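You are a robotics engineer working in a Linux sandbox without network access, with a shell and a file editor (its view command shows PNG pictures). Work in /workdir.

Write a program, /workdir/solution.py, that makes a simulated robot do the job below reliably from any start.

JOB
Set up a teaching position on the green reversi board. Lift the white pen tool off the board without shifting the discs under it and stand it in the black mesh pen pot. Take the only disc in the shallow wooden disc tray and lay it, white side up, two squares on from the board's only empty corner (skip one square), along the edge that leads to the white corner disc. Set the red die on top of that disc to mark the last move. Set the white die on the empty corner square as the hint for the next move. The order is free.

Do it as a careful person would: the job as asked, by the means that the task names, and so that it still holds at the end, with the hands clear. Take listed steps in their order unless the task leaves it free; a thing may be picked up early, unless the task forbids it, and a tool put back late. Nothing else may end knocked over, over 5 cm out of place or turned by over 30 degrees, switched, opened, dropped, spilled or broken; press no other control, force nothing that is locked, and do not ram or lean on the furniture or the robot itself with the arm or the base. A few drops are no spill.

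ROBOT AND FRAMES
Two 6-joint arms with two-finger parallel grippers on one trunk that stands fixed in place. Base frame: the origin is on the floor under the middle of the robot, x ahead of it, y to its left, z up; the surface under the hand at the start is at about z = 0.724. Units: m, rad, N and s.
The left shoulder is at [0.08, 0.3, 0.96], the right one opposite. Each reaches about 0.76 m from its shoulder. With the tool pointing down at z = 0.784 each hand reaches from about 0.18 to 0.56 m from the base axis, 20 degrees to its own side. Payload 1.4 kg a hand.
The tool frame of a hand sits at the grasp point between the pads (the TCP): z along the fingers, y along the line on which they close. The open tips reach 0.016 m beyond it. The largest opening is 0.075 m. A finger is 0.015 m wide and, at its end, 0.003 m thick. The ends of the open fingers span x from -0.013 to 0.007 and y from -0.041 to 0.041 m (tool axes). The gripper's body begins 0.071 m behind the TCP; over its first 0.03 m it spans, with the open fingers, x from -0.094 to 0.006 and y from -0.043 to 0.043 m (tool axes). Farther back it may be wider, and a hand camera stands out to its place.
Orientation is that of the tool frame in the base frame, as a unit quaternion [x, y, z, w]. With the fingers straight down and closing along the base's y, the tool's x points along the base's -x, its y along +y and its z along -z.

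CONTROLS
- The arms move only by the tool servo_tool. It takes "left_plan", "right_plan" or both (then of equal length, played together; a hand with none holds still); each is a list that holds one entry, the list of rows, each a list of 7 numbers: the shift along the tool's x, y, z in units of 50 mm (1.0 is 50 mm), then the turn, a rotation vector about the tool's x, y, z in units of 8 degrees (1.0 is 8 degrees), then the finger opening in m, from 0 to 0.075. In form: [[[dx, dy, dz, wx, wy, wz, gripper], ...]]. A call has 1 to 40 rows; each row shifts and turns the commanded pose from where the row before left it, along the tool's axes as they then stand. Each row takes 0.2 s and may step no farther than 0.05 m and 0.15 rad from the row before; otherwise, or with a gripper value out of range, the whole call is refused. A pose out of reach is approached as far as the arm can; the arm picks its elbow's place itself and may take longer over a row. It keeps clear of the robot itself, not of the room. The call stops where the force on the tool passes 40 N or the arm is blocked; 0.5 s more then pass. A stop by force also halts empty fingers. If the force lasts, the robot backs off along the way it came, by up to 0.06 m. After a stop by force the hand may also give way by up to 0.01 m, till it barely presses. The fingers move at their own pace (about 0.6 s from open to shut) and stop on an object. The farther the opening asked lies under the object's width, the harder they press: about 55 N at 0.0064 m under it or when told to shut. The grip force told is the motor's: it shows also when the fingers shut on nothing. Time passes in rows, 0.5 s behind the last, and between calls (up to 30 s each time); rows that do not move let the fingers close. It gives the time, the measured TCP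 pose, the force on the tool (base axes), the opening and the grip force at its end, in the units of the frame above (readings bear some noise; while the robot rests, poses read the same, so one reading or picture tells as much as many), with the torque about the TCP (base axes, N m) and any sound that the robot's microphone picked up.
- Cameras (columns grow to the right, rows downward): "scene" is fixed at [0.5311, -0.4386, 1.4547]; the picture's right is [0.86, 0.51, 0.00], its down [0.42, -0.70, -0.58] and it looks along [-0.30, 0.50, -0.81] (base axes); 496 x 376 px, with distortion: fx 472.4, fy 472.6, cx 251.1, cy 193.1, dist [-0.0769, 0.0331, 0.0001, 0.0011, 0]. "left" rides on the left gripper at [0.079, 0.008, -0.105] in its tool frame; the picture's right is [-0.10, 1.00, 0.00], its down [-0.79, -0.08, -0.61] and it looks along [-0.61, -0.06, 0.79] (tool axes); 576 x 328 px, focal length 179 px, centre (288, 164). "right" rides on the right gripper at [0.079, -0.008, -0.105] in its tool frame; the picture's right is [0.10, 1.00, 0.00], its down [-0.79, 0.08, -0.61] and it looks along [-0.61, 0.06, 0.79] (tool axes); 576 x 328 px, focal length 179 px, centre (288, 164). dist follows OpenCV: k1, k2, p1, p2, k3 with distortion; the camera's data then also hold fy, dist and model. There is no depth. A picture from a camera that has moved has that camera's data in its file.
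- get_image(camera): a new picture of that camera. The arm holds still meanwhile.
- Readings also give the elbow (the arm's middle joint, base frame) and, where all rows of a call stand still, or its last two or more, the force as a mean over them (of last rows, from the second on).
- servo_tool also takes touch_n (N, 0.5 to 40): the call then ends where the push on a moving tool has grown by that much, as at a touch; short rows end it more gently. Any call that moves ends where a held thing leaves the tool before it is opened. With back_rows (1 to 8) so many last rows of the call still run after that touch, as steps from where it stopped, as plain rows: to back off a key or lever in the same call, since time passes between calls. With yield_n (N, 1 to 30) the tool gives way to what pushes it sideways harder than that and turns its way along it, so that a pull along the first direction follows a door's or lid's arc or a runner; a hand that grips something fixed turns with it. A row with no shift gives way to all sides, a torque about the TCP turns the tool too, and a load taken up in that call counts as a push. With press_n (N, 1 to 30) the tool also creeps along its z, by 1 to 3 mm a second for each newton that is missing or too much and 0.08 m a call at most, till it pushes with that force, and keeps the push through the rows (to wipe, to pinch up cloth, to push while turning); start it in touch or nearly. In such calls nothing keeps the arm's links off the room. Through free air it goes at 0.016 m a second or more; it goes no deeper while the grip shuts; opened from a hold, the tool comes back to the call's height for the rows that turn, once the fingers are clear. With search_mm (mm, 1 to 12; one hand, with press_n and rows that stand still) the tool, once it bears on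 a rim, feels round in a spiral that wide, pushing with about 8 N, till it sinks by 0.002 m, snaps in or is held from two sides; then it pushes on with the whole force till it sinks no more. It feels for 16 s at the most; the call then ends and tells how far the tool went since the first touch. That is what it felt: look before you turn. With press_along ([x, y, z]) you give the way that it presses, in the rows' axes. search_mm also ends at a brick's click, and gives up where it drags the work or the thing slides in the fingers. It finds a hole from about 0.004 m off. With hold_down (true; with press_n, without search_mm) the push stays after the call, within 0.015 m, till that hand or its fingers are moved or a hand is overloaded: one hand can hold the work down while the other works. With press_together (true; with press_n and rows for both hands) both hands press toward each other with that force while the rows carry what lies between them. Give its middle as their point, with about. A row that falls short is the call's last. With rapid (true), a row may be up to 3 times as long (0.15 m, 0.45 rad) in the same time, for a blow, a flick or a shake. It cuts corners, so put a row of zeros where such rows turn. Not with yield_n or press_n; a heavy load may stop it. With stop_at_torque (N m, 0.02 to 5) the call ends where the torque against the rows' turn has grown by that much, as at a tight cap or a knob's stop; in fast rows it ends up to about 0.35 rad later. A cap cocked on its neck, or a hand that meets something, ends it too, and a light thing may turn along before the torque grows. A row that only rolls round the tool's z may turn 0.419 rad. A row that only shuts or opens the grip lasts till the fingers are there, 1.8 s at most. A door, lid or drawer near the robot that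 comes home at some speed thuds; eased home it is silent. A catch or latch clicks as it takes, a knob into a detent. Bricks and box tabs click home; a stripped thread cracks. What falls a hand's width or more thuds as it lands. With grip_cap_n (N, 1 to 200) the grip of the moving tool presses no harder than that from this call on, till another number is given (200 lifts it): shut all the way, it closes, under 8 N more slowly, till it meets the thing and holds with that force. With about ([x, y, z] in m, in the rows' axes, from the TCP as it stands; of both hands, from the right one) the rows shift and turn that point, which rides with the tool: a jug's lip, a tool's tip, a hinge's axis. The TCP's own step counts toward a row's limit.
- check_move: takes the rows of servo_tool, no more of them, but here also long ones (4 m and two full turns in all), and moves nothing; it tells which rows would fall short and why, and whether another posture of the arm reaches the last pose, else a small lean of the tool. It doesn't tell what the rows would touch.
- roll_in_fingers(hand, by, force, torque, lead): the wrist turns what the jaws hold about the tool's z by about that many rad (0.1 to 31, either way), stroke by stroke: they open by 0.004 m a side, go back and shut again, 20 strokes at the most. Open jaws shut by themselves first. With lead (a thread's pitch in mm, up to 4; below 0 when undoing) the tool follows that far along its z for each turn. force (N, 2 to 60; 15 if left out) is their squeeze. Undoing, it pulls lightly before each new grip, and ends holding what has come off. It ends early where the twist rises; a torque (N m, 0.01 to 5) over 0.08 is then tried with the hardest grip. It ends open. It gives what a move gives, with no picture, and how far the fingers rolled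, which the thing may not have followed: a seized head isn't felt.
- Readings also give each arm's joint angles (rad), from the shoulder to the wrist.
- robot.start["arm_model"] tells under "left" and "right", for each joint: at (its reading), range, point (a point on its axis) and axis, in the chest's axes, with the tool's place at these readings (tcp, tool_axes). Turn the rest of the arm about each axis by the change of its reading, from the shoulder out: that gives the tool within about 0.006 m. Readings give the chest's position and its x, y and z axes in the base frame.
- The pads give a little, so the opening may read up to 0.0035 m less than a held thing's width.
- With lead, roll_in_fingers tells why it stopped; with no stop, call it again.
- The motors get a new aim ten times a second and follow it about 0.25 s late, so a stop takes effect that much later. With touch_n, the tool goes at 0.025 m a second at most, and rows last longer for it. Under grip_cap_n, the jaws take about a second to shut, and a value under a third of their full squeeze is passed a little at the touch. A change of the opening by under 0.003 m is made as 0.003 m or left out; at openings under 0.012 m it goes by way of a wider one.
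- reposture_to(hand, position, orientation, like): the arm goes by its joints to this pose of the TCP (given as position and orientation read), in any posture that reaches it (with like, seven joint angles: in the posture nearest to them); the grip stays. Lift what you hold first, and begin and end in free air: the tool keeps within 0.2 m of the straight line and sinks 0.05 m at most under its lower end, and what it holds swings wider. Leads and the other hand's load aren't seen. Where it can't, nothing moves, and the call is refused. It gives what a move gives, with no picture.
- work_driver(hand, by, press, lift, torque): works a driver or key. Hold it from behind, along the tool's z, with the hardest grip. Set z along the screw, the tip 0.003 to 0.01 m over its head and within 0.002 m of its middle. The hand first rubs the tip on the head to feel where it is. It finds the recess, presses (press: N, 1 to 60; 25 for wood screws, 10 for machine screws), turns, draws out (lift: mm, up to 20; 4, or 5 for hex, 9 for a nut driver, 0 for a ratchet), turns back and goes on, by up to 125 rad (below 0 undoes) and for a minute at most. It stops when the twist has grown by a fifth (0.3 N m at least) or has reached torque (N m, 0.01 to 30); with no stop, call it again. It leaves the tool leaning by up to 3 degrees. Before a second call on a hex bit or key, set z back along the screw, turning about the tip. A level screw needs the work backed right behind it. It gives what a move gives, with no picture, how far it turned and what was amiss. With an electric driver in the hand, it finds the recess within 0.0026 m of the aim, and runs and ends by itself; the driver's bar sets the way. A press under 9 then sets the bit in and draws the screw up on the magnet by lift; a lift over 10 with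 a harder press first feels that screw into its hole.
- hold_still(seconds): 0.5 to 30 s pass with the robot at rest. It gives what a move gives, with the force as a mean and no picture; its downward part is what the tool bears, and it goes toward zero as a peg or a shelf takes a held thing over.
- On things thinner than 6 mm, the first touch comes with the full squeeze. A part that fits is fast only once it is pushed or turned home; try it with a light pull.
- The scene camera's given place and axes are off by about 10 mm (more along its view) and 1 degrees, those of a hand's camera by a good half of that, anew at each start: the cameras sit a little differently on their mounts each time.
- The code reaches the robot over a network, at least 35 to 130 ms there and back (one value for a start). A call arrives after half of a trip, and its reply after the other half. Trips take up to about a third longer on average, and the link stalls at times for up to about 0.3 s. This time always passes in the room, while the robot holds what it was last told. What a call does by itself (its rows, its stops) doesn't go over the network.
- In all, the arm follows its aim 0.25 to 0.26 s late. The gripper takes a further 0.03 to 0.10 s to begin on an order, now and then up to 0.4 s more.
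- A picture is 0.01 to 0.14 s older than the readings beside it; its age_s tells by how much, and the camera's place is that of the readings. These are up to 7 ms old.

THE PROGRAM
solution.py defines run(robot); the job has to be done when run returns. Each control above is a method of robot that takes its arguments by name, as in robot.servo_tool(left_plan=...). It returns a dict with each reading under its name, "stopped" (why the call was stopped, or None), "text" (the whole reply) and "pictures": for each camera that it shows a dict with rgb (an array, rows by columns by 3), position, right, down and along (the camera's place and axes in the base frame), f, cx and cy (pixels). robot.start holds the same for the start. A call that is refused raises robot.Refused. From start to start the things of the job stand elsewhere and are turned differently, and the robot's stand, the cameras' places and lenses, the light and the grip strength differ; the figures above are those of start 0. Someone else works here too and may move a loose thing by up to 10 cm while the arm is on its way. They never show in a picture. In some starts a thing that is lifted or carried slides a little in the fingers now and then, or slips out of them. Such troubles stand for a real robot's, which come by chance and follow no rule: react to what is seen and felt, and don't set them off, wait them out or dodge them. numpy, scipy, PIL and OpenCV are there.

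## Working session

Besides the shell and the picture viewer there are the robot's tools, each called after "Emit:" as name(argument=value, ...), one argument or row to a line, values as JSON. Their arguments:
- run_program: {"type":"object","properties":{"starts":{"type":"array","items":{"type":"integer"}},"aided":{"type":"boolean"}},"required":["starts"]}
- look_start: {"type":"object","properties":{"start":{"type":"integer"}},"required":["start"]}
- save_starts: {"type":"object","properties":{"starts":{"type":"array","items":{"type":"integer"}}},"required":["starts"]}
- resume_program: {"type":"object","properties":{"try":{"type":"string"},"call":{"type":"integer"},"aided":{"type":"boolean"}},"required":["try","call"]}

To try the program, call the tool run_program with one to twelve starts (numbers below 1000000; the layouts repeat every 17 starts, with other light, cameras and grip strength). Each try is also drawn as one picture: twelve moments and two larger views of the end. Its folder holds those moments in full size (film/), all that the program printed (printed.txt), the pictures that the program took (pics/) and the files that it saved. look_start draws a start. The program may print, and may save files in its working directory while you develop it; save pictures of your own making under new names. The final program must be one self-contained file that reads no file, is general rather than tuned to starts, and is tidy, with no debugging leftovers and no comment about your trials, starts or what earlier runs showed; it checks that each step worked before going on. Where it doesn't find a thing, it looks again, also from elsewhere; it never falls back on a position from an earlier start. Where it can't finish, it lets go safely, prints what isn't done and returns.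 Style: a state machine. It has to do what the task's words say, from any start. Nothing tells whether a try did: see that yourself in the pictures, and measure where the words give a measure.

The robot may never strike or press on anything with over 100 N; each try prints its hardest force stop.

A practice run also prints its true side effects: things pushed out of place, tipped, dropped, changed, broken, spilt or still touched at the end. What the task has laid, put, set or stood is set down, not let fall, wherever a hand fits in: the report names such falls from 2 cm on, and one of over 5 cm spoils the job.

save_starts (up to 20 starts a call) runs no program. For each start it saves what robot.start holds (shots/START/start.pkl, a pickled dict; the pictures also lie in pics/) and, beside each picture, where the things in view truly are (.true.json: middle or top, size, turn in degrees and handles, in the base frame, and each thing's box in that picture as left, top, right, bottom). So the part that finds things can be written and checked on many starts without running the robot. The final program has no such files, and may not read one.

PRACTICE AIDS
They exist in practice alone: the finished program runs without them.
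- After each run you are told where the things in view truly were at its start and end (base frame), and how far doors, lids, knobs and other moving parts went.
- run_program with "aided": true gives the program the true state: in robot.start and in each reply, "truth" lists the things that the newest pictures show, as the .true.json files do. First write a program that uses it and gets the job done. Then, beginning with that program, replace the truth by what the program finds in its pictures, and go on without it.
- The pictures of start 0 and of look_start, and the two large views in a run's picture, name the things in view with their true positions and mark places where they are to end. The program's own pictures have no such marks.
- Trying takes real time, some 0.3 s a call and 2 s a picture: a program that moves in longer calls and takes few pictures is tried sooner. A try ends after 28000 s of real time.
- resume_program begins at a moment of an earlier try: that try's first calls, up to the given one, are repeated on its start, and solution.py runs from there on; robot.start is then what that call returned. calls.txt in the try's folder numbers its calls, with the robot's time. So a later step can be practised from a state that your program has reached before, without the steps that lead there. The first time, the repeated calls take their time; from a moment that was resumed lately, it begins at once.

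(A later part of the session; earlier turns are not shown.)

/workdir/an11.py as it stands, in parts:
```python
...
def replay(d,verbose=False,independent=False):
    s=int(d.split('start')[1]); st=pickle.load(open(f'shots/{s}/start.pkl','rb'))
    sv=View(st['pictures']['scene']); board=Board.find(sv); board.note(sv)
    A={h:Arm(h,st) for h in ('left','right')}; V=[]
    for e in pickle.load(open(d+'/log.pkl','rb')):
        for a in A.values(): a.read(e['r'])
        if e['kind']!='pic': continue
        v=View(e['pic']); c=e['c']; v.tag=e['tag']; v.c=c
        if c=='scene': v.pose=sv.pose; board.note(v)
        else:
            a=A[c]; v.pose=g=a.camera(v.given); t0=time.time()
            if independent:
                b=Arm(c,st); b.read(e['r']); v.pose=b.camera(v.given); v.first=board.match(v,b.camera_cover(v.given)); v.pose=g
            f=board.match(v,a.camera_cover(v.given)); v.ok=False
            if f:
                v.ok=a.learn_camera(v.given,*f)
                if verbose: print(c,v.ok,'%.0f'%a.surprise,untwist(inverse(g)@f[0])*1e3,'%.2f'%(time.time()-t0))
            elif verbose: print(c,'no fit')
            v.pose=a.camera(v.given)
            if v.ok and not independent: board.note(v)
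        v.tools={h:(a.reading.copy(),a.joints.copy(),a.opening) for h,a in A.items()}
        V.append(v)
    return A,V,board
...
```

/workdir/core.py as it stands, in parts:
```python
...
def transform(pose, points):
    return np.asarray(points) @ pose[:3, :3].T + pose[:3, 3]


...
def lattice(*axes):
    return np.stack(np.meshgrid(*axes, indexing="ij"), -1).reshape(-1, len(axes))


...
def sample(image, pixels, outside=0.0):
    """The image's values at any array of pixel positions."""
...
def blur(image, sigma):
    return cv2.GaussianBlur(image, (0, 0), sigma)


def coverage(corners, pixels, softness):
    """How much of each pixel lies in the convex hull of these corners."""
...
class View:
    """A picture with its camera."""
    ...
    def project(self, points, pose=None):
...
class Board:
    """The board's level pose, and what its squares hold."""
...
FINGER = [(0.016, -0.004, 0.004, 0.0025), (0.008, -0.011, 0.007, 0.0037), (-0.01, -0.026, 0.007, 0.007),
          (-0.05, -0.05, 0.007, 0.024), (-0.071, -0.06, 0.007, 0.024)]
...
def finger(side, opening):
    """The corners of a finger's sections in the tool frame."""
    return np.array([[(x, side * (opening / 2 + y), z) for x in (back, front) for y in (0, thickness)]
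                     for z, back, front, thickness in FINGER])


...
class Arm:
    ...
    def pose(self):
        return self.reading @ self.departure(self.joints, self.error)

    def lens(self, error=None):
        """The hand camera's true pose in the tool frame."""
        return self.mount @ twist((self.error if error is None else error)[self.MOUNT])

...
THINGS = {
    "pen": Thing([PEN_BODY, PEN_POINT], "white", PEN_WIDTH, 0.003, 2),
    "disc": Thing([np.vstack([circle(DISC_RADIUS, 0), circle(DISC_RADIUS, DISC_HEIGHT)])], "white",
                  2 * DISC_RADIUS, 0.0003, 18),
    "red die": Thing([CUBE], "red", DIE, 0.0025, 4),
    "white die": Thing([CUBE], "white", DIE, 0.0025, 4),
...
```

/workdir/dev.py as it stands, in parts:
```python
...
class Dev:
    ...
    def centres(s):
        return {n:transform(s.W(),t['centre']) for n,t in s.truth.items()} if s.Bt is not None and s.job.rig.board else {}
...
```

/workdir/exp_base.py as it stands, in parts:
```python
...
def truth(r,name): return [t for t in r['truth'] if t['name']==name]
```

Emit:
run_program(
  starts=[0],
  aided=true,
)

```text
start 0: the program ran to its end; ended at 281 s after 165 calls; force stops 0; side effects: none; picture: runs/008_start0/film.png
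truly, at the start (base frame, m): pen tool middle [0.369, -0.161, 0.76], turned -90.0 degrees; pen pot top [0.43, 0.34, 0.728], turned -90.0 degrees; reversi disc middle [0.34, 0.2, 0.733], turned -90.0 degrees; board square a six top [0.407, 0.007, 0.748], turned -90.0 degrees; dice middle [0.487, 0.119, 0.732], turned -64.0 degrees; dice middle [0.426, 0.247, 0.732], turned -36.0 degrees; board square a eight top [0.323, 0.007, 0.748], turned -90.0 degrees; pencil middle [0.447, 0.34, 0.801], turned -90.0 degrees; pen pot middle [0.43, 0.34, 0.773], turned -90.0 degrees; reversi disc middle [0.322, -0.079, 0.751], turned 78.0 degrees; hand gel cap middle [0.558, 0.22, 0.805], turned -70.0 degrees; reversi disc middle [0.365, -0.033, 0.751], turned 179.0 degrees; reversi disc middle [0.363, -0.076, 0.751], turned -70.0 degrees; reversi disc middle [0.321, -0.118, 0.751], turned -171.0 degrees; disc tray middle [0.34, 0.2, 0.733], turned -90.0 degrees; reversi disc middle [0.364, -0.12, 0.751], turned 41.0 degrees
truly, at the end (base frame, m): pen tool middle [0.428, 0.346, 0.788], turned 20.0 degrees; reversi disc middle [0.405, 0.005, 0.751], turned -159.0 degrees; board square a six top [0.407, 0.007, 0.748], turned -90.0 degrees; dice middle [0.404, 0.002, 0.762], turned -38.0 degrees; dice middle [0.325, 0.007, 0.756], turned -76.0 degrees; board square a eight top [0.323, 0.007, 0.748], turned -90.0 degrees; reversi disc middle [0.325, -0.289, 0.751], turned 88.0 degrees; pencil middle [0.446, 0.338, 0.801], turned -84.0 degrees; reversi disc middle [0.366, -0.289, 0.751], turned -77.0 degrees; reversi disc middle [0.324, -0.244, 0.751], turned 51.0 degrees; pen pot middle [0.43, 0.34, 0.773], turned -90.0 degrees; reversi disc middle [0.365, -0.247, 0.751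], turned 14.0 degrees; reversi disc middle [0.41, -0.287, 0.751], turned -114.0 degrees; reversi disc middle [0.321, -0.203, 0.751], turned -23.0 degrees; reversi disc middle [0.407, -0.245, 0.751], turned -97.0 degrees; reversi disc middle [0.367, -0.201, 0.751], turned -134.0 degrees
The position is set up.
```

```bash
cd /workdir; sed -n '20,200p' runs/008_start0/trace.txt | cut -c1-150
```

```text
   [19] t54 left 20 rows to [345.9 -22.3 844.2] err [ 1.  -0.7 -1.1] F [ 0.5 -0.3  2. ] open 75.0
   [20] look left fit True s3
   [21] t59 left 20 rows to [263.2 388.3 979.1] err [-0.6  2.3 -1.1] F [-2.6 -2.4 -1.5] open 75.0
== survey None cpu 4
   [22] look scene fit True
   [23] t62 left 9 rows to [418.8 264.3 950.4] err [-0.8 -2.  -0.8] F [-4.4  0.8 -2. ] open 75.0
   [24] look left fit True s4
   [25] t65 left 9 rows to [337.6  68.  949.3] err [ 1.1  0.3 -1.4] F [-2.9  3.  -1.8] open 75.0
   [26] look left fit True s3
== approach pen cpu 4
   [27] t69 left 13 rows to [263.9 386.7 980.8] err [0.3 1.8 0. ] F [-2.5 -1.7 -1.6] open 75.0
   [28] t74 right 16 rows to [ 376.7 -177.5  810.4] err [-2.4 -2.8  0.1] F [-3.1 -2.7  0.8] open 75.0
   [30] look right fit True s4 true in tool [-12.4  -1.5  55.9] tilt 0
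== pick pen cpu 4
   [31] t78 right 3 rows to [ 380.6 -171.7  790.2] err [ 1.9  1.1 -0.2] F [0.7 0.5 2.6] open 32.0
   [32] look right fit True s1 true in tool [-10.5   2.3  34.9] tilt 0
   [33] t80 right 2 rows to [ 377.8 -170.4  777.6] err [-0.6  2.3 -1.6] F [-0.1 -0.6  0.7] open 32.0
   [34] t81 right 1 rows to [ 374.8 -171.7  771.3] err [-2.7 -0.8 -1.3] F [-2.  -1.2  2.4] open 32.0
   [35] t82 right 1 rows to [ 378.5 -172.1  771.3] err [0.2 0.4 1.3] F [-1.5  0.   1.4] open 32.0
   [36] look right fit True s2 true in tool [-12.7   0.3  16.3] tilt 0
   [38] t87 right 6 rows to [ 379.5 -172.3  811. ] err [1.3 0.5 1.4] F [ 0.5  0.4 -2.4] open 12.0
== hand_over pen cpu 5
   [39] t93 right 20 rows to [339.5 -30.3 846.4] err [-1.5 -0.3 -4.1] F [-2.5 -2.1  1.9] open 12.0
   [40] t94 right 1 rows to [340.  -30.1 850.7] err [0.2 0.  0.1] F [ 0.   1.6 -2.9] open 12.0
   [41] look right fit False true in tool [-12.7  -5.2  13.3] tilt 70 held [-11.1   0.   15.7]
   [43] t101 left 17 rows to [335.8  32.6 967.4] err [-1.   1.2 -0.9] F [-2.1  3.1 -1.5] open 46.0
   [44] look scene fit True true in tool [-11.7  -5.2  13. ] tilt 70 held [-11.1   0.   15.7]
   [45] look left fit True s5 true in tool [-11.7  -5.2  13. ] tilt 70 held [-11.1   0.   15.7]
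   [46] t103 left 3 rows to [336.4  19.6 948.9] err [ 1.2 -0.8  3.5] F [0.8 0.9 1.8] open 46.0
   [47] look left fit True s0 true in tool [-11.6  -5.2  13. ] tilt 70 held [-11.1   0.   15.7]
   [48] t105 left 3 rows to [334.4  12.7 923.8] err [-0.4 -0.6 -2.6] F [0.3 1.2 0.1] open 46.0
   [49] t106 left 1 rows to [334.6  10.4 919. ] err [-0.5  0.3  2.1] F [-1.1  0.4  1.4] open 46.0
   [50] t107 left 1 rows to [336.8   8.4 911.4] err [ 1.3 -0.3 -0.8] F [1.6 0.6 1.6] open 46.0
   [51] look left fit True s2 true in tool [-12.4  -5.   12.8] tilt 70 held [-11.1   0.   15.7]
   [52] look right fit False true in tool [-13.1  -4.7  13.4] tilt 70 held [-11.1   0.   15.7]
   [55] t114 right 6 rows to [342.8 -86.1 871.4] err [2.3 1.3 2.8] F [-0.1  0.4 -2.7] open 45.8
   [56] t120 right 23 rows to [ 261.8 -384.4  978.3] err [-1.   0.7 -2.3] F [-2.9  2.  -1.2] open 45.8
== insert pen cpu 7
   [57] t124 left 15 rows to [408.4 358.  972. ] err [ 1.8 -0.2 -1.4] F [-3.  -1.7 -1.9] open 10.6
   [58] look scene fit True true in tool [12.1 -0.6 53.9] tilt 88 held [18.3  0.2 52.2]
   [59] look left fit True s1 true in tool [11.9 -0.8 54.6] tilt 88 held [18.3  0.2 52.2]
   [60] t126 left 2 rows to [408.3 359.9 956.4] err [-1.  -0.7  1.8] F [ 0.5 -0.3  1.8] open 10.6
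   [61] look left fit True s1 true in tool [12.2 -0.8 54.5] tilt 88 held [18.3  0.2 52.2]
   [62] t128 left 4 rows to [413.9 361.7 925. ] err [-0.2  1.3  0.5] F [ 0.1 -0.3  1.9] open 10.6
   [63] t130 left 5 rows to [420.2 360.1 885. ] err [ 0.1 -1.6  0. ] F [0.1 1.7 0.4] open 10.6
   [64] t132 left 3 rows to [423.8 360.8 858.9] err [-0.9  0.9  1.6] F [0.6 0.  1.6] open 10.6
   [65] t133 left 2 rows to [428.8 359.3 845.5] err [ 1.9 -0.3  1.9] F [-0.4  1.2  3. ] open 10.6
   [66] look scene fit True true in tool [12.  -1.8 54.9] tilt 88 held [18.3  0.2 52.2]
   [67] look left fit False true in tool [11.9 -1.8 55.1] tilt 88 held [18.3  0.2 52.2]
   [69] t137 left 7 rows to [426.8 359.1 915.1] err [ 0.1 -0.   0.2] F [ 0.3  0.7 -1.8] open 45.6
== survey pen cpu 8
   [70] t140 left 11 rows to [263.5 385.2 980.6] err [ 0.2  0.6 -0.3] F [ 0.3 -0.2 -2.3] open 45.6
   [71] look scene fit True
   [72] t144 left 9 rows to [417.6 265.4 948.3] err [-2.1 -1.3 -2.8] F [-3.6  1.2 -1.4] open 45.6
   [73] look left fit True s3
   [74] t147 left 9 rows to [337.   68.  951.3] err [0.5 0.6 0.6] F [-0.6  1.4  0.7] open 45.6
   [75] look left fit True s3
== approach disc cpu 8
   [76] t151 left 12 rows to [351.8 201.1 785.5] err [3.8 0.9 2.6] F [ 0.2 -0.6  1.6] open 45.6
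   [78] look left fit True s3 true in tool [13.8 -0.6 52.9] tilt 0
== pick disc cpu 9
   [79] t154 left 3 rows to [346.6 202.8 761.4] err [-2.3  0.5 -1.2] F [-0.9 -0.7  2.1] open 49.6
   [80] look left fit True s3 true in tool [ 2.2  0.  32.3] tilt 0
   [81] t156 left 2 rows to [348.5 203.1 751.6] err [-0.5  0.4  0. ] F [-1.8  1.1  0.8] open 49.6
   [82] t157 left 1 rows to [349.9 202.5 747.6] err [1.  0.  1.9] F [-1.6  0.   4.3] open 49.6
   [83] t158 left 1 rows to [349.9 202.1 747.3] err [1.2 0.1 4.6] F [-3.   1.8 11.5] open 49.6
   [84] t159 left 1 rows to [350.  202.  747.2] err [1.3 0.  4.5] F [-1.9  3.5 13. ] open 49.6
   [85] t161 left 1 rows to [350.  202.1 747.1] err [1.3 0.1 4.4] F [-2.8  2.4 17.7] open 49.6
   [86] look left fit True s2 true in tool [ 2.5 -0.4 17.2] tilt 0
   [88] t165 left 5 rows to [342.2 203.4 768.6] err [ -6.7   1.9 -13.7] F [-0.8  0.2 -1.6] open 33.2
== place disc cpu 9
   [89] t169 left 17 rows to [419.2   6.9 804.6] err [ 0.7 -1.2 -1.9] F [-3.   3.2  0.9] open 33.2
   [90] look left fit True s2 true in tool [ 5.1 -0.2 17.1] tilt 1 held [ 5.8  0.  17.2]
   [91] t171 left 3 rows to [417.7   7.  784.9] err [0.  0.2 0.6] F [0.5 0.9 1.3] open 33.2
   [92] look left fit True s2 true in tool [ 4.4 -1.2 17.7] tilt 0 held [ 5.8  0.  17.2]
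   [93] t173 left 2 rows to [417.6   7.4 772.8] err [ 0.2  0.9 -1.3] F [-2.8  2.6  1.3] open 33.2
   [94] t174 left 1 rows to [418.    6.4 768.6] err [ 0.9  0.3 -0.6] F [-0.5  0.9  0.4] open 33.2
   [95] t175 left 1 rows to [417.4   6.6 767.1] err [-0.4 -0.1  1.4] F [-3.6  2.6  1.5] open 33.2
   [96] look left fit True s1 true in tool [ 5.2 -1.1 17.6] tilt 0 held [ 5.8  0.  17.2]
   [98] t179 left 5 rows to [415.7   6.3 803.8] err [-1.2 -0.  -1.5] F [-0.2 -0.1 -1.1] open 46.2
== survey disc cpu 10
   [99] t183 left 17 rows to [265.4 384.5 982.4] err [ 2.3 -0.6  1.5] F [-1.6 -0.2 -2.1] open 46.2
   [100] look scene fit True
   [101] t186 left 9 rows to [418.6 266.7 950.7] err [-0.9 -0.1 -0.2] F [-4.1  2.2 -1.8] open 46.2
   [102] look left fit True s3
   [103] t189 left 10 rows to [335.9  68.1 949.5] err [-0.7  0.6 -0.8] F [-2.5  3.4 -1.2] open 46.2
   [104] look left fit True s2
== approach red die cpu 10
   [105] t194 left 12 rows to [498.7 119.6 781.1] err [ 2.8 -0.2  1. ] F [-5.6  1.7  1.5] open 46.2
   [107] look left fit True s1 true in tool [14.9 -1.1 49.9] tilt 0
== pick red die cpu 10
   [108] t197 left 3 rows to [497.1 124.2 760.6] err [0.  2.1 0.6] F [-2.  -0.5  2.2] open 31.2
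   [109] look left fit True s1 true in tool [ 3.4 -0.2 32.1] tilt 0
   [110] t199 left 2 rows to [495.8 124.1 748.2] err [-1.7  0.7 -0.5] F [-3.   1.   1.3] open 31.2
   [111] t200 left 1 rows to [498.  121.7 744.5] err [ 1.2 -0.5  1.7] F [-2.2  0.3  1.4] open 31.2
   [112] t201 left 1 rows to [497.8 121.9 742.9] err [ 0.6 -1.1  3.1] F [-1.   0.9  2.4] open 31.2
   [113] t202 left 1 rows to [497.6 121.9 742.6] err [ 0.8 -0.3  2.9] F [-4.2  1.3  3.9] open 31.2
   [114] t204 left 1 rows to [497.6 121.9 742.5] err [ 0.8 -0.3  2.6] F [-3.1  1.5  5.5] open 31.2
   [115] look left fit True s1 true in tool [ 0.9  0.2 14.1] tilt 0
   [117] t208 left 5 rows to [491.1 123.7 767.1] err [ -5.    3.5 -12.4] F [ 0.   0.9 -1.8] open 15.6
== place red die cpu 11
   [118] t211 left 10 rows to [415.7   7.8 812.2] err [-0.1 -1.  -0.5] F [ 2.5  0.3 -2.7] open 15.6
   [119] look left fit True s1 true in tool [ 1.3 -0.4 13.5] tilt 0 held [ 1.8  0.  13.6]
   [120] t213 left 3 rows to [415.8   7.7 793.4] err [1.5 0.7 2.1] F [-0.3  0.3  0.2] open 15.2
   [121] look left fit True s1 true in tool [ 1.7 -1.  14.6] tilt 1 held [ 1.8  0.  13.6]
   [122] t215 left 2 rows to [414.    7.3 781.7] err [-0.3  0.3  1. ] F [-1.3  1.2  1.4] open 15.2
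   [123] t216 left 1 rows to [414.7   6.2 776. ] err [ 0.4 -0.8  0.3] F [0.4 0.1 1.5] open 15.2
   [124] t217 left 1 rows to [415.    6.3 773.4] err [ 0.8 -0.8  1.1] F [0.3 0.5 1.3] open 15.2
   [125] look left fit True s1 true in tool [ 1.7 -0.9 14.9] tilt 1 held [ 1.8  0.  13.6]
   [127] t221 left 6 rows to [412.2   7.2 808.7] err [-0.7  1.4 -3.4] F [ 0.6  0.3 -2.1] open 28.2
== survey red die cpu 11
   [128] t225 left 17 rows to [264.5 384.8 985. ] err [ 1.8 -1.1  3.9] F [-2.8 -2.2 -1.1] open 28.2
   [129] look scene fit True
   [130] t228 left 9 rows to [418.  265.9 950.1] err [-1.5 -0.9 -0.9] F [-4.5  1.1 -1.3] open 28.2
   [131] look left fit True s2
   [132] t232 left 9 rows to [337.7  68.1 947. ] err [ 1.3  0.5 -3.6] F [-3.2  3.2 -1.4] open 28.2
   [133] look left fit True s2
== approach white die cpu 11
   [134] t236 left 17 rows to [434.6 241.5 783.3] err [1.1 1.4 4.2] F [-0.2 -0.2  1.9] open 28.2
   [136] look left fit False true in tool [23.5  1.  49.7] tilt 0
== pick white die cpu 12
   [137] t239 left 3 rows to [433.6 243.2 756.9] err [-0.7 -0.3 -2.1] F [-0.8  0.1  2.7] open 32.2
   [138] look left fit False true in tool [10.  -1.5 27.5] tilt 0
   [139] t241 left 1 rows to [435.2 242.1 748. ] err [ 0.9 -1.  -0.1] F [-0.6 -0.2  1.2] open 32.2
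   [140] t242 left 1 rows to [433.8 242.7 742.9] err [-0.3 -0.   0.9] F [0.  0.5 2.9] open 32.2
   [141] t243 left 1 rows to [434.  242.4 742.9] err [0.  0.4 3.9] F [-0.9 -1.8  4.9] open 32.2
   [142] t244 left 1 rows to [433.9 242.6 742.5] err [-0.  -0.2  3.6] F [-4.4 -0.5  8.3] open 32.2
   [143] t246 left 1 rows to [433.9 242.6 742.4] err [-0.2 -0.1  3.4] F [-4.5 -0.3 10.1] open 32.4
   [144] look left fit False true in tool [ 2.2 -0.7 14.9] tilt 0
   [146] t250 left 5 rows to [433.3 243.6 767.8] err [ -1.    0.7 -11.1] F [-0.3 -1.1 -1.9] open 15.6
== place white die cpu 12
   [147] t254 left 11 rows to [329.    8.8 805. ] err [-0.1 -0.  -1.3] F [-1.9  2.4  0.4] open 15.2
   [148] look left fit True s3 true in tool [ 1.  -0.4 15. ] tilt 0 held [ 2.   0.  14.8]
   [149] t256 left 3 rows to [326.7   6.4 785.8] err [-0.6 -0.3  1. ] F [ 0.1 -0.2  1.2] open 15.2
   [150] look left fit False true in tool [ 1.   0.2 14.9] tilt 0 held [ 2.   0.  14.8]
   [151] t257 left 2 rows to [328.1   4.5 774. ] err [ 0.6 -2.6 -0.4] F [ 0.1 -0.8  2. ] open 15.2
   [152] t258 left 1 rows to [326.6   7.9 768.8] err [-0.3  1.3 -0.6] F [-0.6  0.3  0.9] open 15.2
   [153] t260 left 1 rows to [326.    9.2 765.8] err [-0.8  2.4  0.1] F [-1.7  1.8  2.1] open 15.2
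   [154] t261 left 1 rows to [327.7   5.4 766.4] err [ 0.9 -1.2 -0. ] F [-1.3  1.6  2.1] open 15.2
   [155] t262 left 1 rows to [328.4   6.4 766.3] err [ 0.5 -0.9 -0.3] F [-1.1 -0.7 -0.2] open 15.2
   [156] look left fit True s5 true in tool [ 0.8 -0.2 15.4] tilt 1 held [ 2.   0.  14.8]
   [158] t266 left 6 rows to [327.8   7.3 805.9] err [ 0.3  0.1 -0.1] F [ 1.6 -0.6 -1.9] open 28.2
== survey white die cpu 12
   [159] t271 left 22 rows to [261.9 383.7 980.4] err [-1.  -2.  -0.3] F [-3.  -2.8 -1.9] open 28.2
   [160] look scene fit True
   [161] t274 left 9 rows to [419.6 265.5 951.2] err [-0.1 -0.8 -0. ] F [-4.1  0.7 -0.7] open 28.2
   [162] look left fit True s2
   [163] t277 left 9 rows to [336.3  67.5 951.5] err [-0.3  0.2  0.8] F [-2.8  3.2 -1.3] open 28.2
   [164] look left fit True s1
   [165] t281 left 13 rows to [267.8 388.3 981.1] err [4.4 3.8 0.3] F [-1.  -0.7 -0.7] open 28.2
The position is set up.
```

View /workdir/runs/008_start0/film.png

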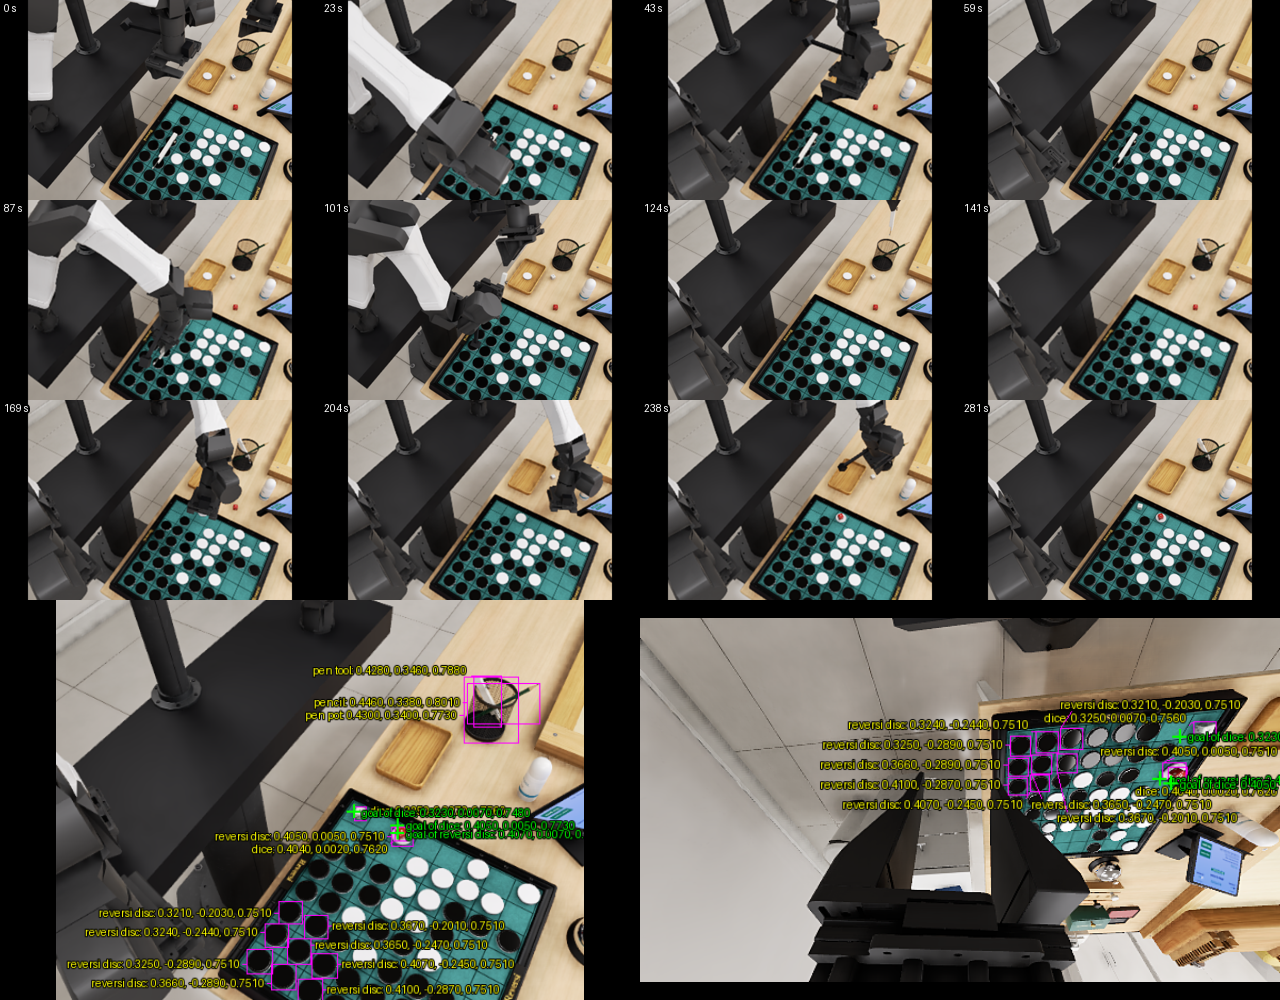

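```bash
cd /workdir && cat > logs.py <<'E'
from core import *
import pickle,glob,sys,time
np.set_printoptions(precision=1,suppress=True,linewidth=220)
def load(d):
    L=pickle.load(open(d+'/log.pkl','rb')); b=Board(L['board']['pose']); b.__dict__.update(L['board']); V=[]
    for e in L['views']:
        v=View(e['pic']); v.__dict__.update({k:x for k,x in e.items() if k not in('pic','hidden')})
        v.hidden=np.unpackbits(e['hidden']).reshape(v.size[::-1])>0; V.append(v)
    return V,b,L['arms']
def zoom(v,centre,half,scale,solids=(),lines=(),gamma=0.8,hidden=False):
    c=np.round(v.project(centre)).astype(int); img=v.rgb[...,::-1]
    img=(255*(img/255)**gamma).astype(np.uint8)
    if hidden: img=img.copy(); img[v.hidden,0]=200
    M=np.float32([[scale,0,(half-c[0])*scale],[0,scale,(half-c[1])*scale]])
    out=cv2.warpAffine(img,M,(int(2*half*scale),)*2,flags=cv2.INTER_CUBIC)
    for s,col in solids:
        p=(v.project(s)-c+half)*scale; h=cv2.convexHull(np.round(p*8).astype(np.int32)); cv2.polylines(out,[h],True,col,1,cv2.LINE_AA,3)
    for s,col in lines:
        p=(v.project(s)-c+half)*scale; cv2.polylines(out,[np.round(p*8).astype(np.int32)],False,col,1,cv2.LINE_AA,3)
    cv2.putText(out,'%d %s'%(v.call,v.camera),(3,14),0,0.5,(0,255,255),1); return out
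def sheet(tiles,cols,f='v/m.png'):
    h=max(t.shape[0] for t in tiles); w=max(t.shape[1] for t in tiles); M=np.zeros((-(-len(tiles)//cols)*h,cols*w,3),np.uint8)
    for k,t in enumerate(tiles): M[k//cols*h:k//cols*h+t.shape[0],k%cols*w:k%cols*w+t.shape[1]]=t
    cv2.imwrite(f,M)
E
cat > an15.py <<'E'
from logs import *
V,b,A=load('runs/008_start0'); T=[]
print(A['left']['error'][:6]*1e3,A['right']['error'][:6]*1e3,b.pose[:3,3]*1e3)
for v in V:
    if v.call in (32,36,80,86,96,109,115,125,138,144,150,156):
        n=v.name; tool,o=v.tools[v.camera]
        S=[(transform(v.truth[n],p),(0,255,0)) for p in THINGS[n].parts]+[(transform(tool,finger(s,o)[:3].reshape(-1,3)),(0,0,255)) for s in (-1,1)]
        T.append(zoom(v,v.centres[n],50,4,S))
sheet(T,4)
E
python3 an15.py
```

```text
[  1.7   1.   -6.5  -0.8   9.5 -13. ] [ 1.2 -0.3 10.4  3.1  1.3  3.5] [ 479.6 -139.3  744.8]
```

View /workdir/v/m.png

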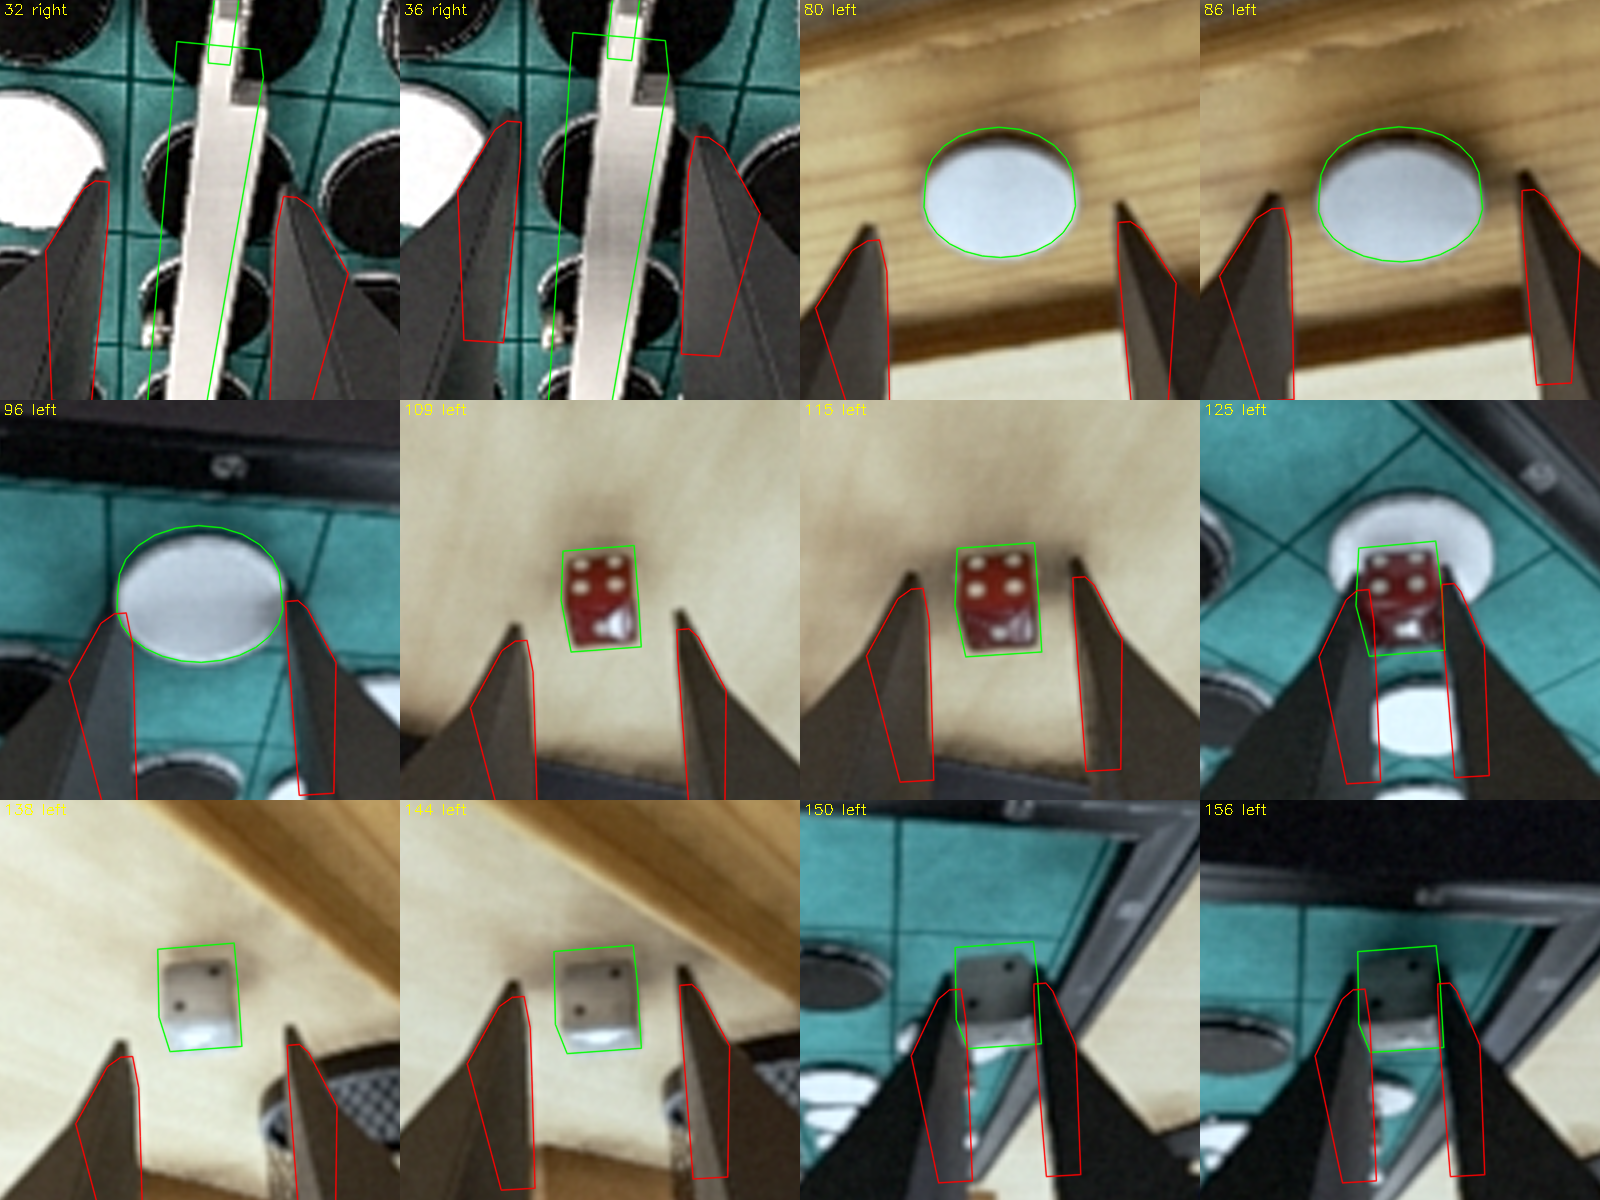

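```bash
cd /workdir && cat > an16.py <<'E'
from logs import *
import core
R=pickle.load(open('rep.pkl','rb')); D=[]
for d in sorted(R)[:4]:
    A,V,b=R[d]
    for h,a in A.items():
        W=[v for v in V if v.c==h and v.tools[h][2]>0.073]
        light=np.clip(np.max([np.maximum(v.rgb.mean(2),200*v.green) for v in W],0),50,140)
        D.append((W[0],a.lens(),np.mean([v.tools[h][2] for v in W]),light))
def setf(p):
    core.FINGER[:3]=[(0.016,p[0],0.0065,p[1]),(0.004,p[2],0.007,p[3]),(-0.014,p[4],0.007,p[5])]
def ev(p,show=False):
    setf(p); tot=[]; T=[]; out=[]
    for v,L,o,light in D:
        for s in (-1,1):
            part=finger(s,o)[:3]; tip=v.project(part[0].mean(0),L)
            window,field=(tip+lattice(range(-k,k+1),range(-k,k+1)) for k in (11,21))
            wedge=coverage(v.project(part.reshape(-1,3),L),window,1.5)
            m=cv2.matchTemplate(sample(-light,field).reshape(43,43),wedge.reshape(23,23),cv2.TM_CCOEFF_NORMED)
            fine=lattice(*[np.arange(2,18,0.125)]*2)
            m=cv2.remap(m,fine[:,::-1].reshape(128,128,2).astype(np.float32),None,cv2.INTER_CUBIC)
            tot.append(m.max()); sh=fine[m.argmax()]-10; out.append(sh)
            if show:
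                c=tip+sh; M=np.float32([[6,0,(16-c[0])*6],[0,6,(10-c[1])*6]]); im=cv2.cvtColor(cv2.warpAffine((light*1.8).astype(np.uint8),M,(192,192),flags=cv2.INTER_CUBIC),cv2.COLOR_GRAY2BGR)
                q=(v.project(part.reshape(-1,3),L)-tip+[16,10])*6; cv2.polylines(im,[cv2.convexHull(np.round(q*8).astype(np.int32))],True,(0,0,255),1,cv2.LINE_AA,3); T.append(im)
    if show: sheet(T,8); print(np.round(tot,3)); print(np.array(out).reshape(-1,4))
    return -np.median(tot)-np.mean(tot)
p=np.array([-0.001,0.002,-0.0125,0.0037,-0.027,0.007]); print(ev(p))
r=minimize(lambda x:ev(p+x*1e-3)+2e-4*(x*x).sum(),np.zeros(6),method='Nelder-Mead',options=dict(initial_simplex=np.r_[np.zeros((1,6)),np.diag([3,-.7,3,.7,3,1])],maxfev=250)); p=p+r.x*1e-3; print(p*1e3,ev(p,True))
E
python3 an16.py
```

```text
-1.9756353
[1. 1. 1. 1. 1. 1. 1. 1. 1. 1. 1. 1. 1. 1. 1. 1.]
[[-0.5  3.8  2.8  3.4]
 [-2.8  4.1 -0.5  3.5]
 [-0.2  2.2  0.6 -0.4]
 [-2.2  2.6  0.5  1.2]
 [ 0.5  3.1  2.8  2.6]
 [-2.6  2.5 -0.4  3.1]
 [-0.6  4.8  1.6  4.5]
 [ 0.5  2.6  1.8  3.6]]
[ -2.5   1.5 -11.4   3.5 -25.9   6.9] -1.9811128
```

View /workdir/v/m.png

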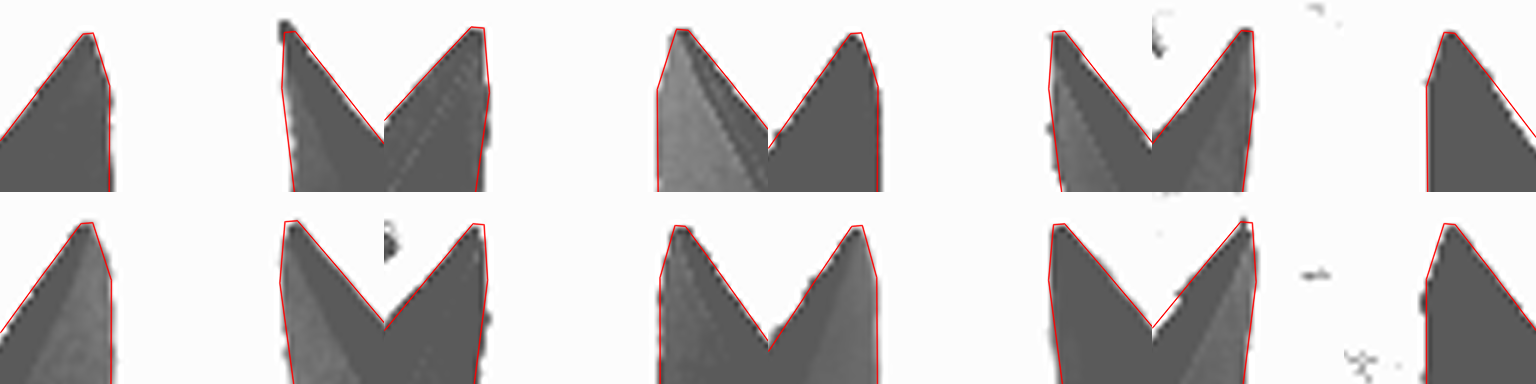

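```bash
cd /workdir && cat > an17.py <<'E'
from logs import *
import core
R=pickle.load(open('rep.pkl','rb')); D=[]
for d in sorted(R)[:4]:
    A,V,b=R[d]
    for h,a in A.items():
        D.append([(v,a.lens(),v.tools[h][2]) for v in V if v.c==h and v.tools[h][2]>0.045])
def setf(p):
    core.FINGER[:3]=[(0.016,p[0],0.0065,p[1]),(0.004,p[2],0.007,p[3]),(-0.006,p[4],0.007,p[5])]
fine=lattice(*[np.arange(2,14,0.125)]*2); fm=fine[:,::-1].reshape(96,96,2).astype(np.float32)
def one(v,L,o,s,k=9):
    part=finger(s,o)[:3]; tip=v.project(part[0].mean(0),L)
    window,field=(tip+lattice(range(-j,j+1),range(-j,j+1)) for j in (k,k+8))
    wedge=blur(coverage(v.project(part.reshape(-1,3),L),window,1).reshape(2*k+1,-1),0.7)
    patch=sample(v.rgb[...,1],field).reshape(2*k+17,-1)
    m=cv2.remap(cv2.matchTemplate(-patch,wedge,cv2.TM_CCOEFF_NORMED),fm,None,cv2.INTER_CUBIC)
    return m.max(),fine[m.argmax()]-8,np.percentile(patch,80)
p=np.array([-0.002,0.002,-0.0114,0.0035,-0.019,0.0052]); setf(p)
G=[(v,L,o,s) for W in D for v,L,o in W for s in (-1,1) if one(v,L,o,s)[0]>0.955]; print(len(G))
def ev(x): setf(p+x*1e-3); return -np.mean([one(*g)[0] for g in G])+1e-4*(x*x).sum()
r=minimize(ev,np.zeros(6),method='Nelder-Mead',options=dict(initial_simplex=np.r_[np.zeros((1,6)),np.diag([3,-.7,3,.7,3,1])],maxfev=200)); print((p+r.x*1e-3)*1e3,ev(r.x*0),ev(r.x))
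for W in D:
    for s in (-1,1):
        r=sorted([one(v,L,o,s) for v,L,o in W],key=lambda r:-r[0])
        print(s,' | '.join('%.3f %s %d'%x for x in r[:6]))
E
python3 an17.py
```

```text
26
[ -2.7   2.1 -11.1   3.8 -19.    5.7] -0.9827963709831238 -0.9847458860261584
-1 0.978 [0.2 0.6] 185 | 0.932 [0.  0.8] 126 | 0.886 [0.1 0.5] 178 | 0.877 [ 0.8 -0.4] 125 | 0.796 [0.2 1.9] 140 | 0.772 [-0.2  1.5] 245
1 1.002 [1.4 1.4] 180 | 0.998 [1.2 0.9] 198 | 0.994 [1.4 1.2] 184 | 0.992 [1.4 1.2] 214 | 0.965 [1.4 1.2] 140 | 0.956 [1.4 1.1] 182
-1 0.974 [-1.4  2.4] 153 | 0.803 [-1.8  2.5] 210 | 0.777 [-1.6  2.4] 254 | 0.758 [-3.4  3.2] 254 | 0.687 [-2.4  4.1] 253 | 0.663 [-3.5  5.9] 212
1 0.962 [-1.2  0.6] 145 | 0.931 [-0.8  2.5] 205 | 0.841 [-0.5  3.5] 198 | 0.827 [-0.6  2.4] 149 | 0.792 [-0.6  2.6] 168 | 0.768 [-0.5  3.6] 240
-1 0.903 [-0.5  1.5] 141 | 0.811 [-1.4  3.4] 139 | 0.783 [-0.4  1.4] 208 | 0.772 [0.1 1.5] 211 | 0.721 [-0.4  0.6] 215 | 0.702 [0.  0.5] 202
1 1.000 [0.6 0.2] 179 | 0.997 [0.5 0.4] 188 | 0.996 [0.5 0.2] 180 | 0.963 [ 0.2 -0.5] 171 | 0.859 [ 0.2 -0.4] 172 | 0.791 [0.5 0.5] 200
-1 0.811 [-2.4  0.4] 219 | 0.734 [-4.2 -3.4] 162 | 0.675 [-1.4 -0.5] 254 | 0.653 [-4.6  4.6] 244 | 0.622 [-3.5  4.5] 202 | 0.574 [-2.6  1.4] 176
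1 0.967 [-0.2 -0.1] 191 | 0.934 [0.4 0.8] 175 | 0.785 [-0.1 -0.6] 144 | 0.778 [ 0.5 -2.6] 241 | 0.755 [0.4 3.4] 244 | 0.624 [-0.2 -0.5] 185
-1 0.997 [0.6 2.6] 193 | 0.989 [0.9 2.4] 198 | 0.978 [0.6 2.5] 237 | 0.969 [0.8 2.4] 138 | 0.880 [0.4 2.8] 186 | 0.788 [-0.8  5.9] 194
1 0.999 [2.4 2.6] 186 | 0.996 [2.5 2.5] 192 | 0.937 [2.6 1.2] 203 | 0.936 [2.5 1.5] 172 | 0.889 [2.6 1.6] 238 | 0.876 [2.2 2.6] 171
-1 0.780 [-2.4  1.6] 147 | 0.767 [-2.2  1.5] 229 | 0.749 [-1.8  0.6] 246 | 0.717 [-3.6  5.5] 191 | 0.711 [-2.6  3.5] 244 | 0.707 [-1.6  0.6] 218
1 0.976 [-0.8  1.1] 186 | 0.886 [-0.6  1.2] 164 | 0.843 [-0.5  2.4] 236 | 0.829 [-0.8  1.8] 246 | 0.782 [-0.6  0.4] 153 | 0.678 [-1.2 -3.4] 159
-1 0.996 [-0.5  2.6] 190 | 0.962 [-0.6  1.5] 119 | 0.955 [-0.8  1.5] 193 | 0.842 [-0.6  2.6] 137 | 0.840 [-1.2  3.5] 133 | 0.801 [-1.5  1.5] 218
1 0.999 [0.5 2.6] 197 | 0.997 [0.5 2.6] 192 | 0.989 [0.4 2.5] 204 | 0.976 [0.5 2.8] 181 | 0.957 [0.4 2.6] 188 | 0.934 [0.6 3.5] 128
-1 0.757 [0.6 1. ] 106 | 0.693 [ 1.5 -0.5] 152 | 0.673 [-1.4  4.5] 138 | 0.606 [-1.5  5.9] 151 | 0.595 [-1.6 -1.4] 96 | 0.538 [-1.2  5.9] 96
1 0.896 [1.2 0.6] 154 | 0.726 [1.5 1.5] 244 | 0.701 [1.8 3.2] 237 | 0.684 [1.4 2.4] 218 | 0.598 [ 5.9 -6. ] 237 | 0.520 [0.5 5.9] 113
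```

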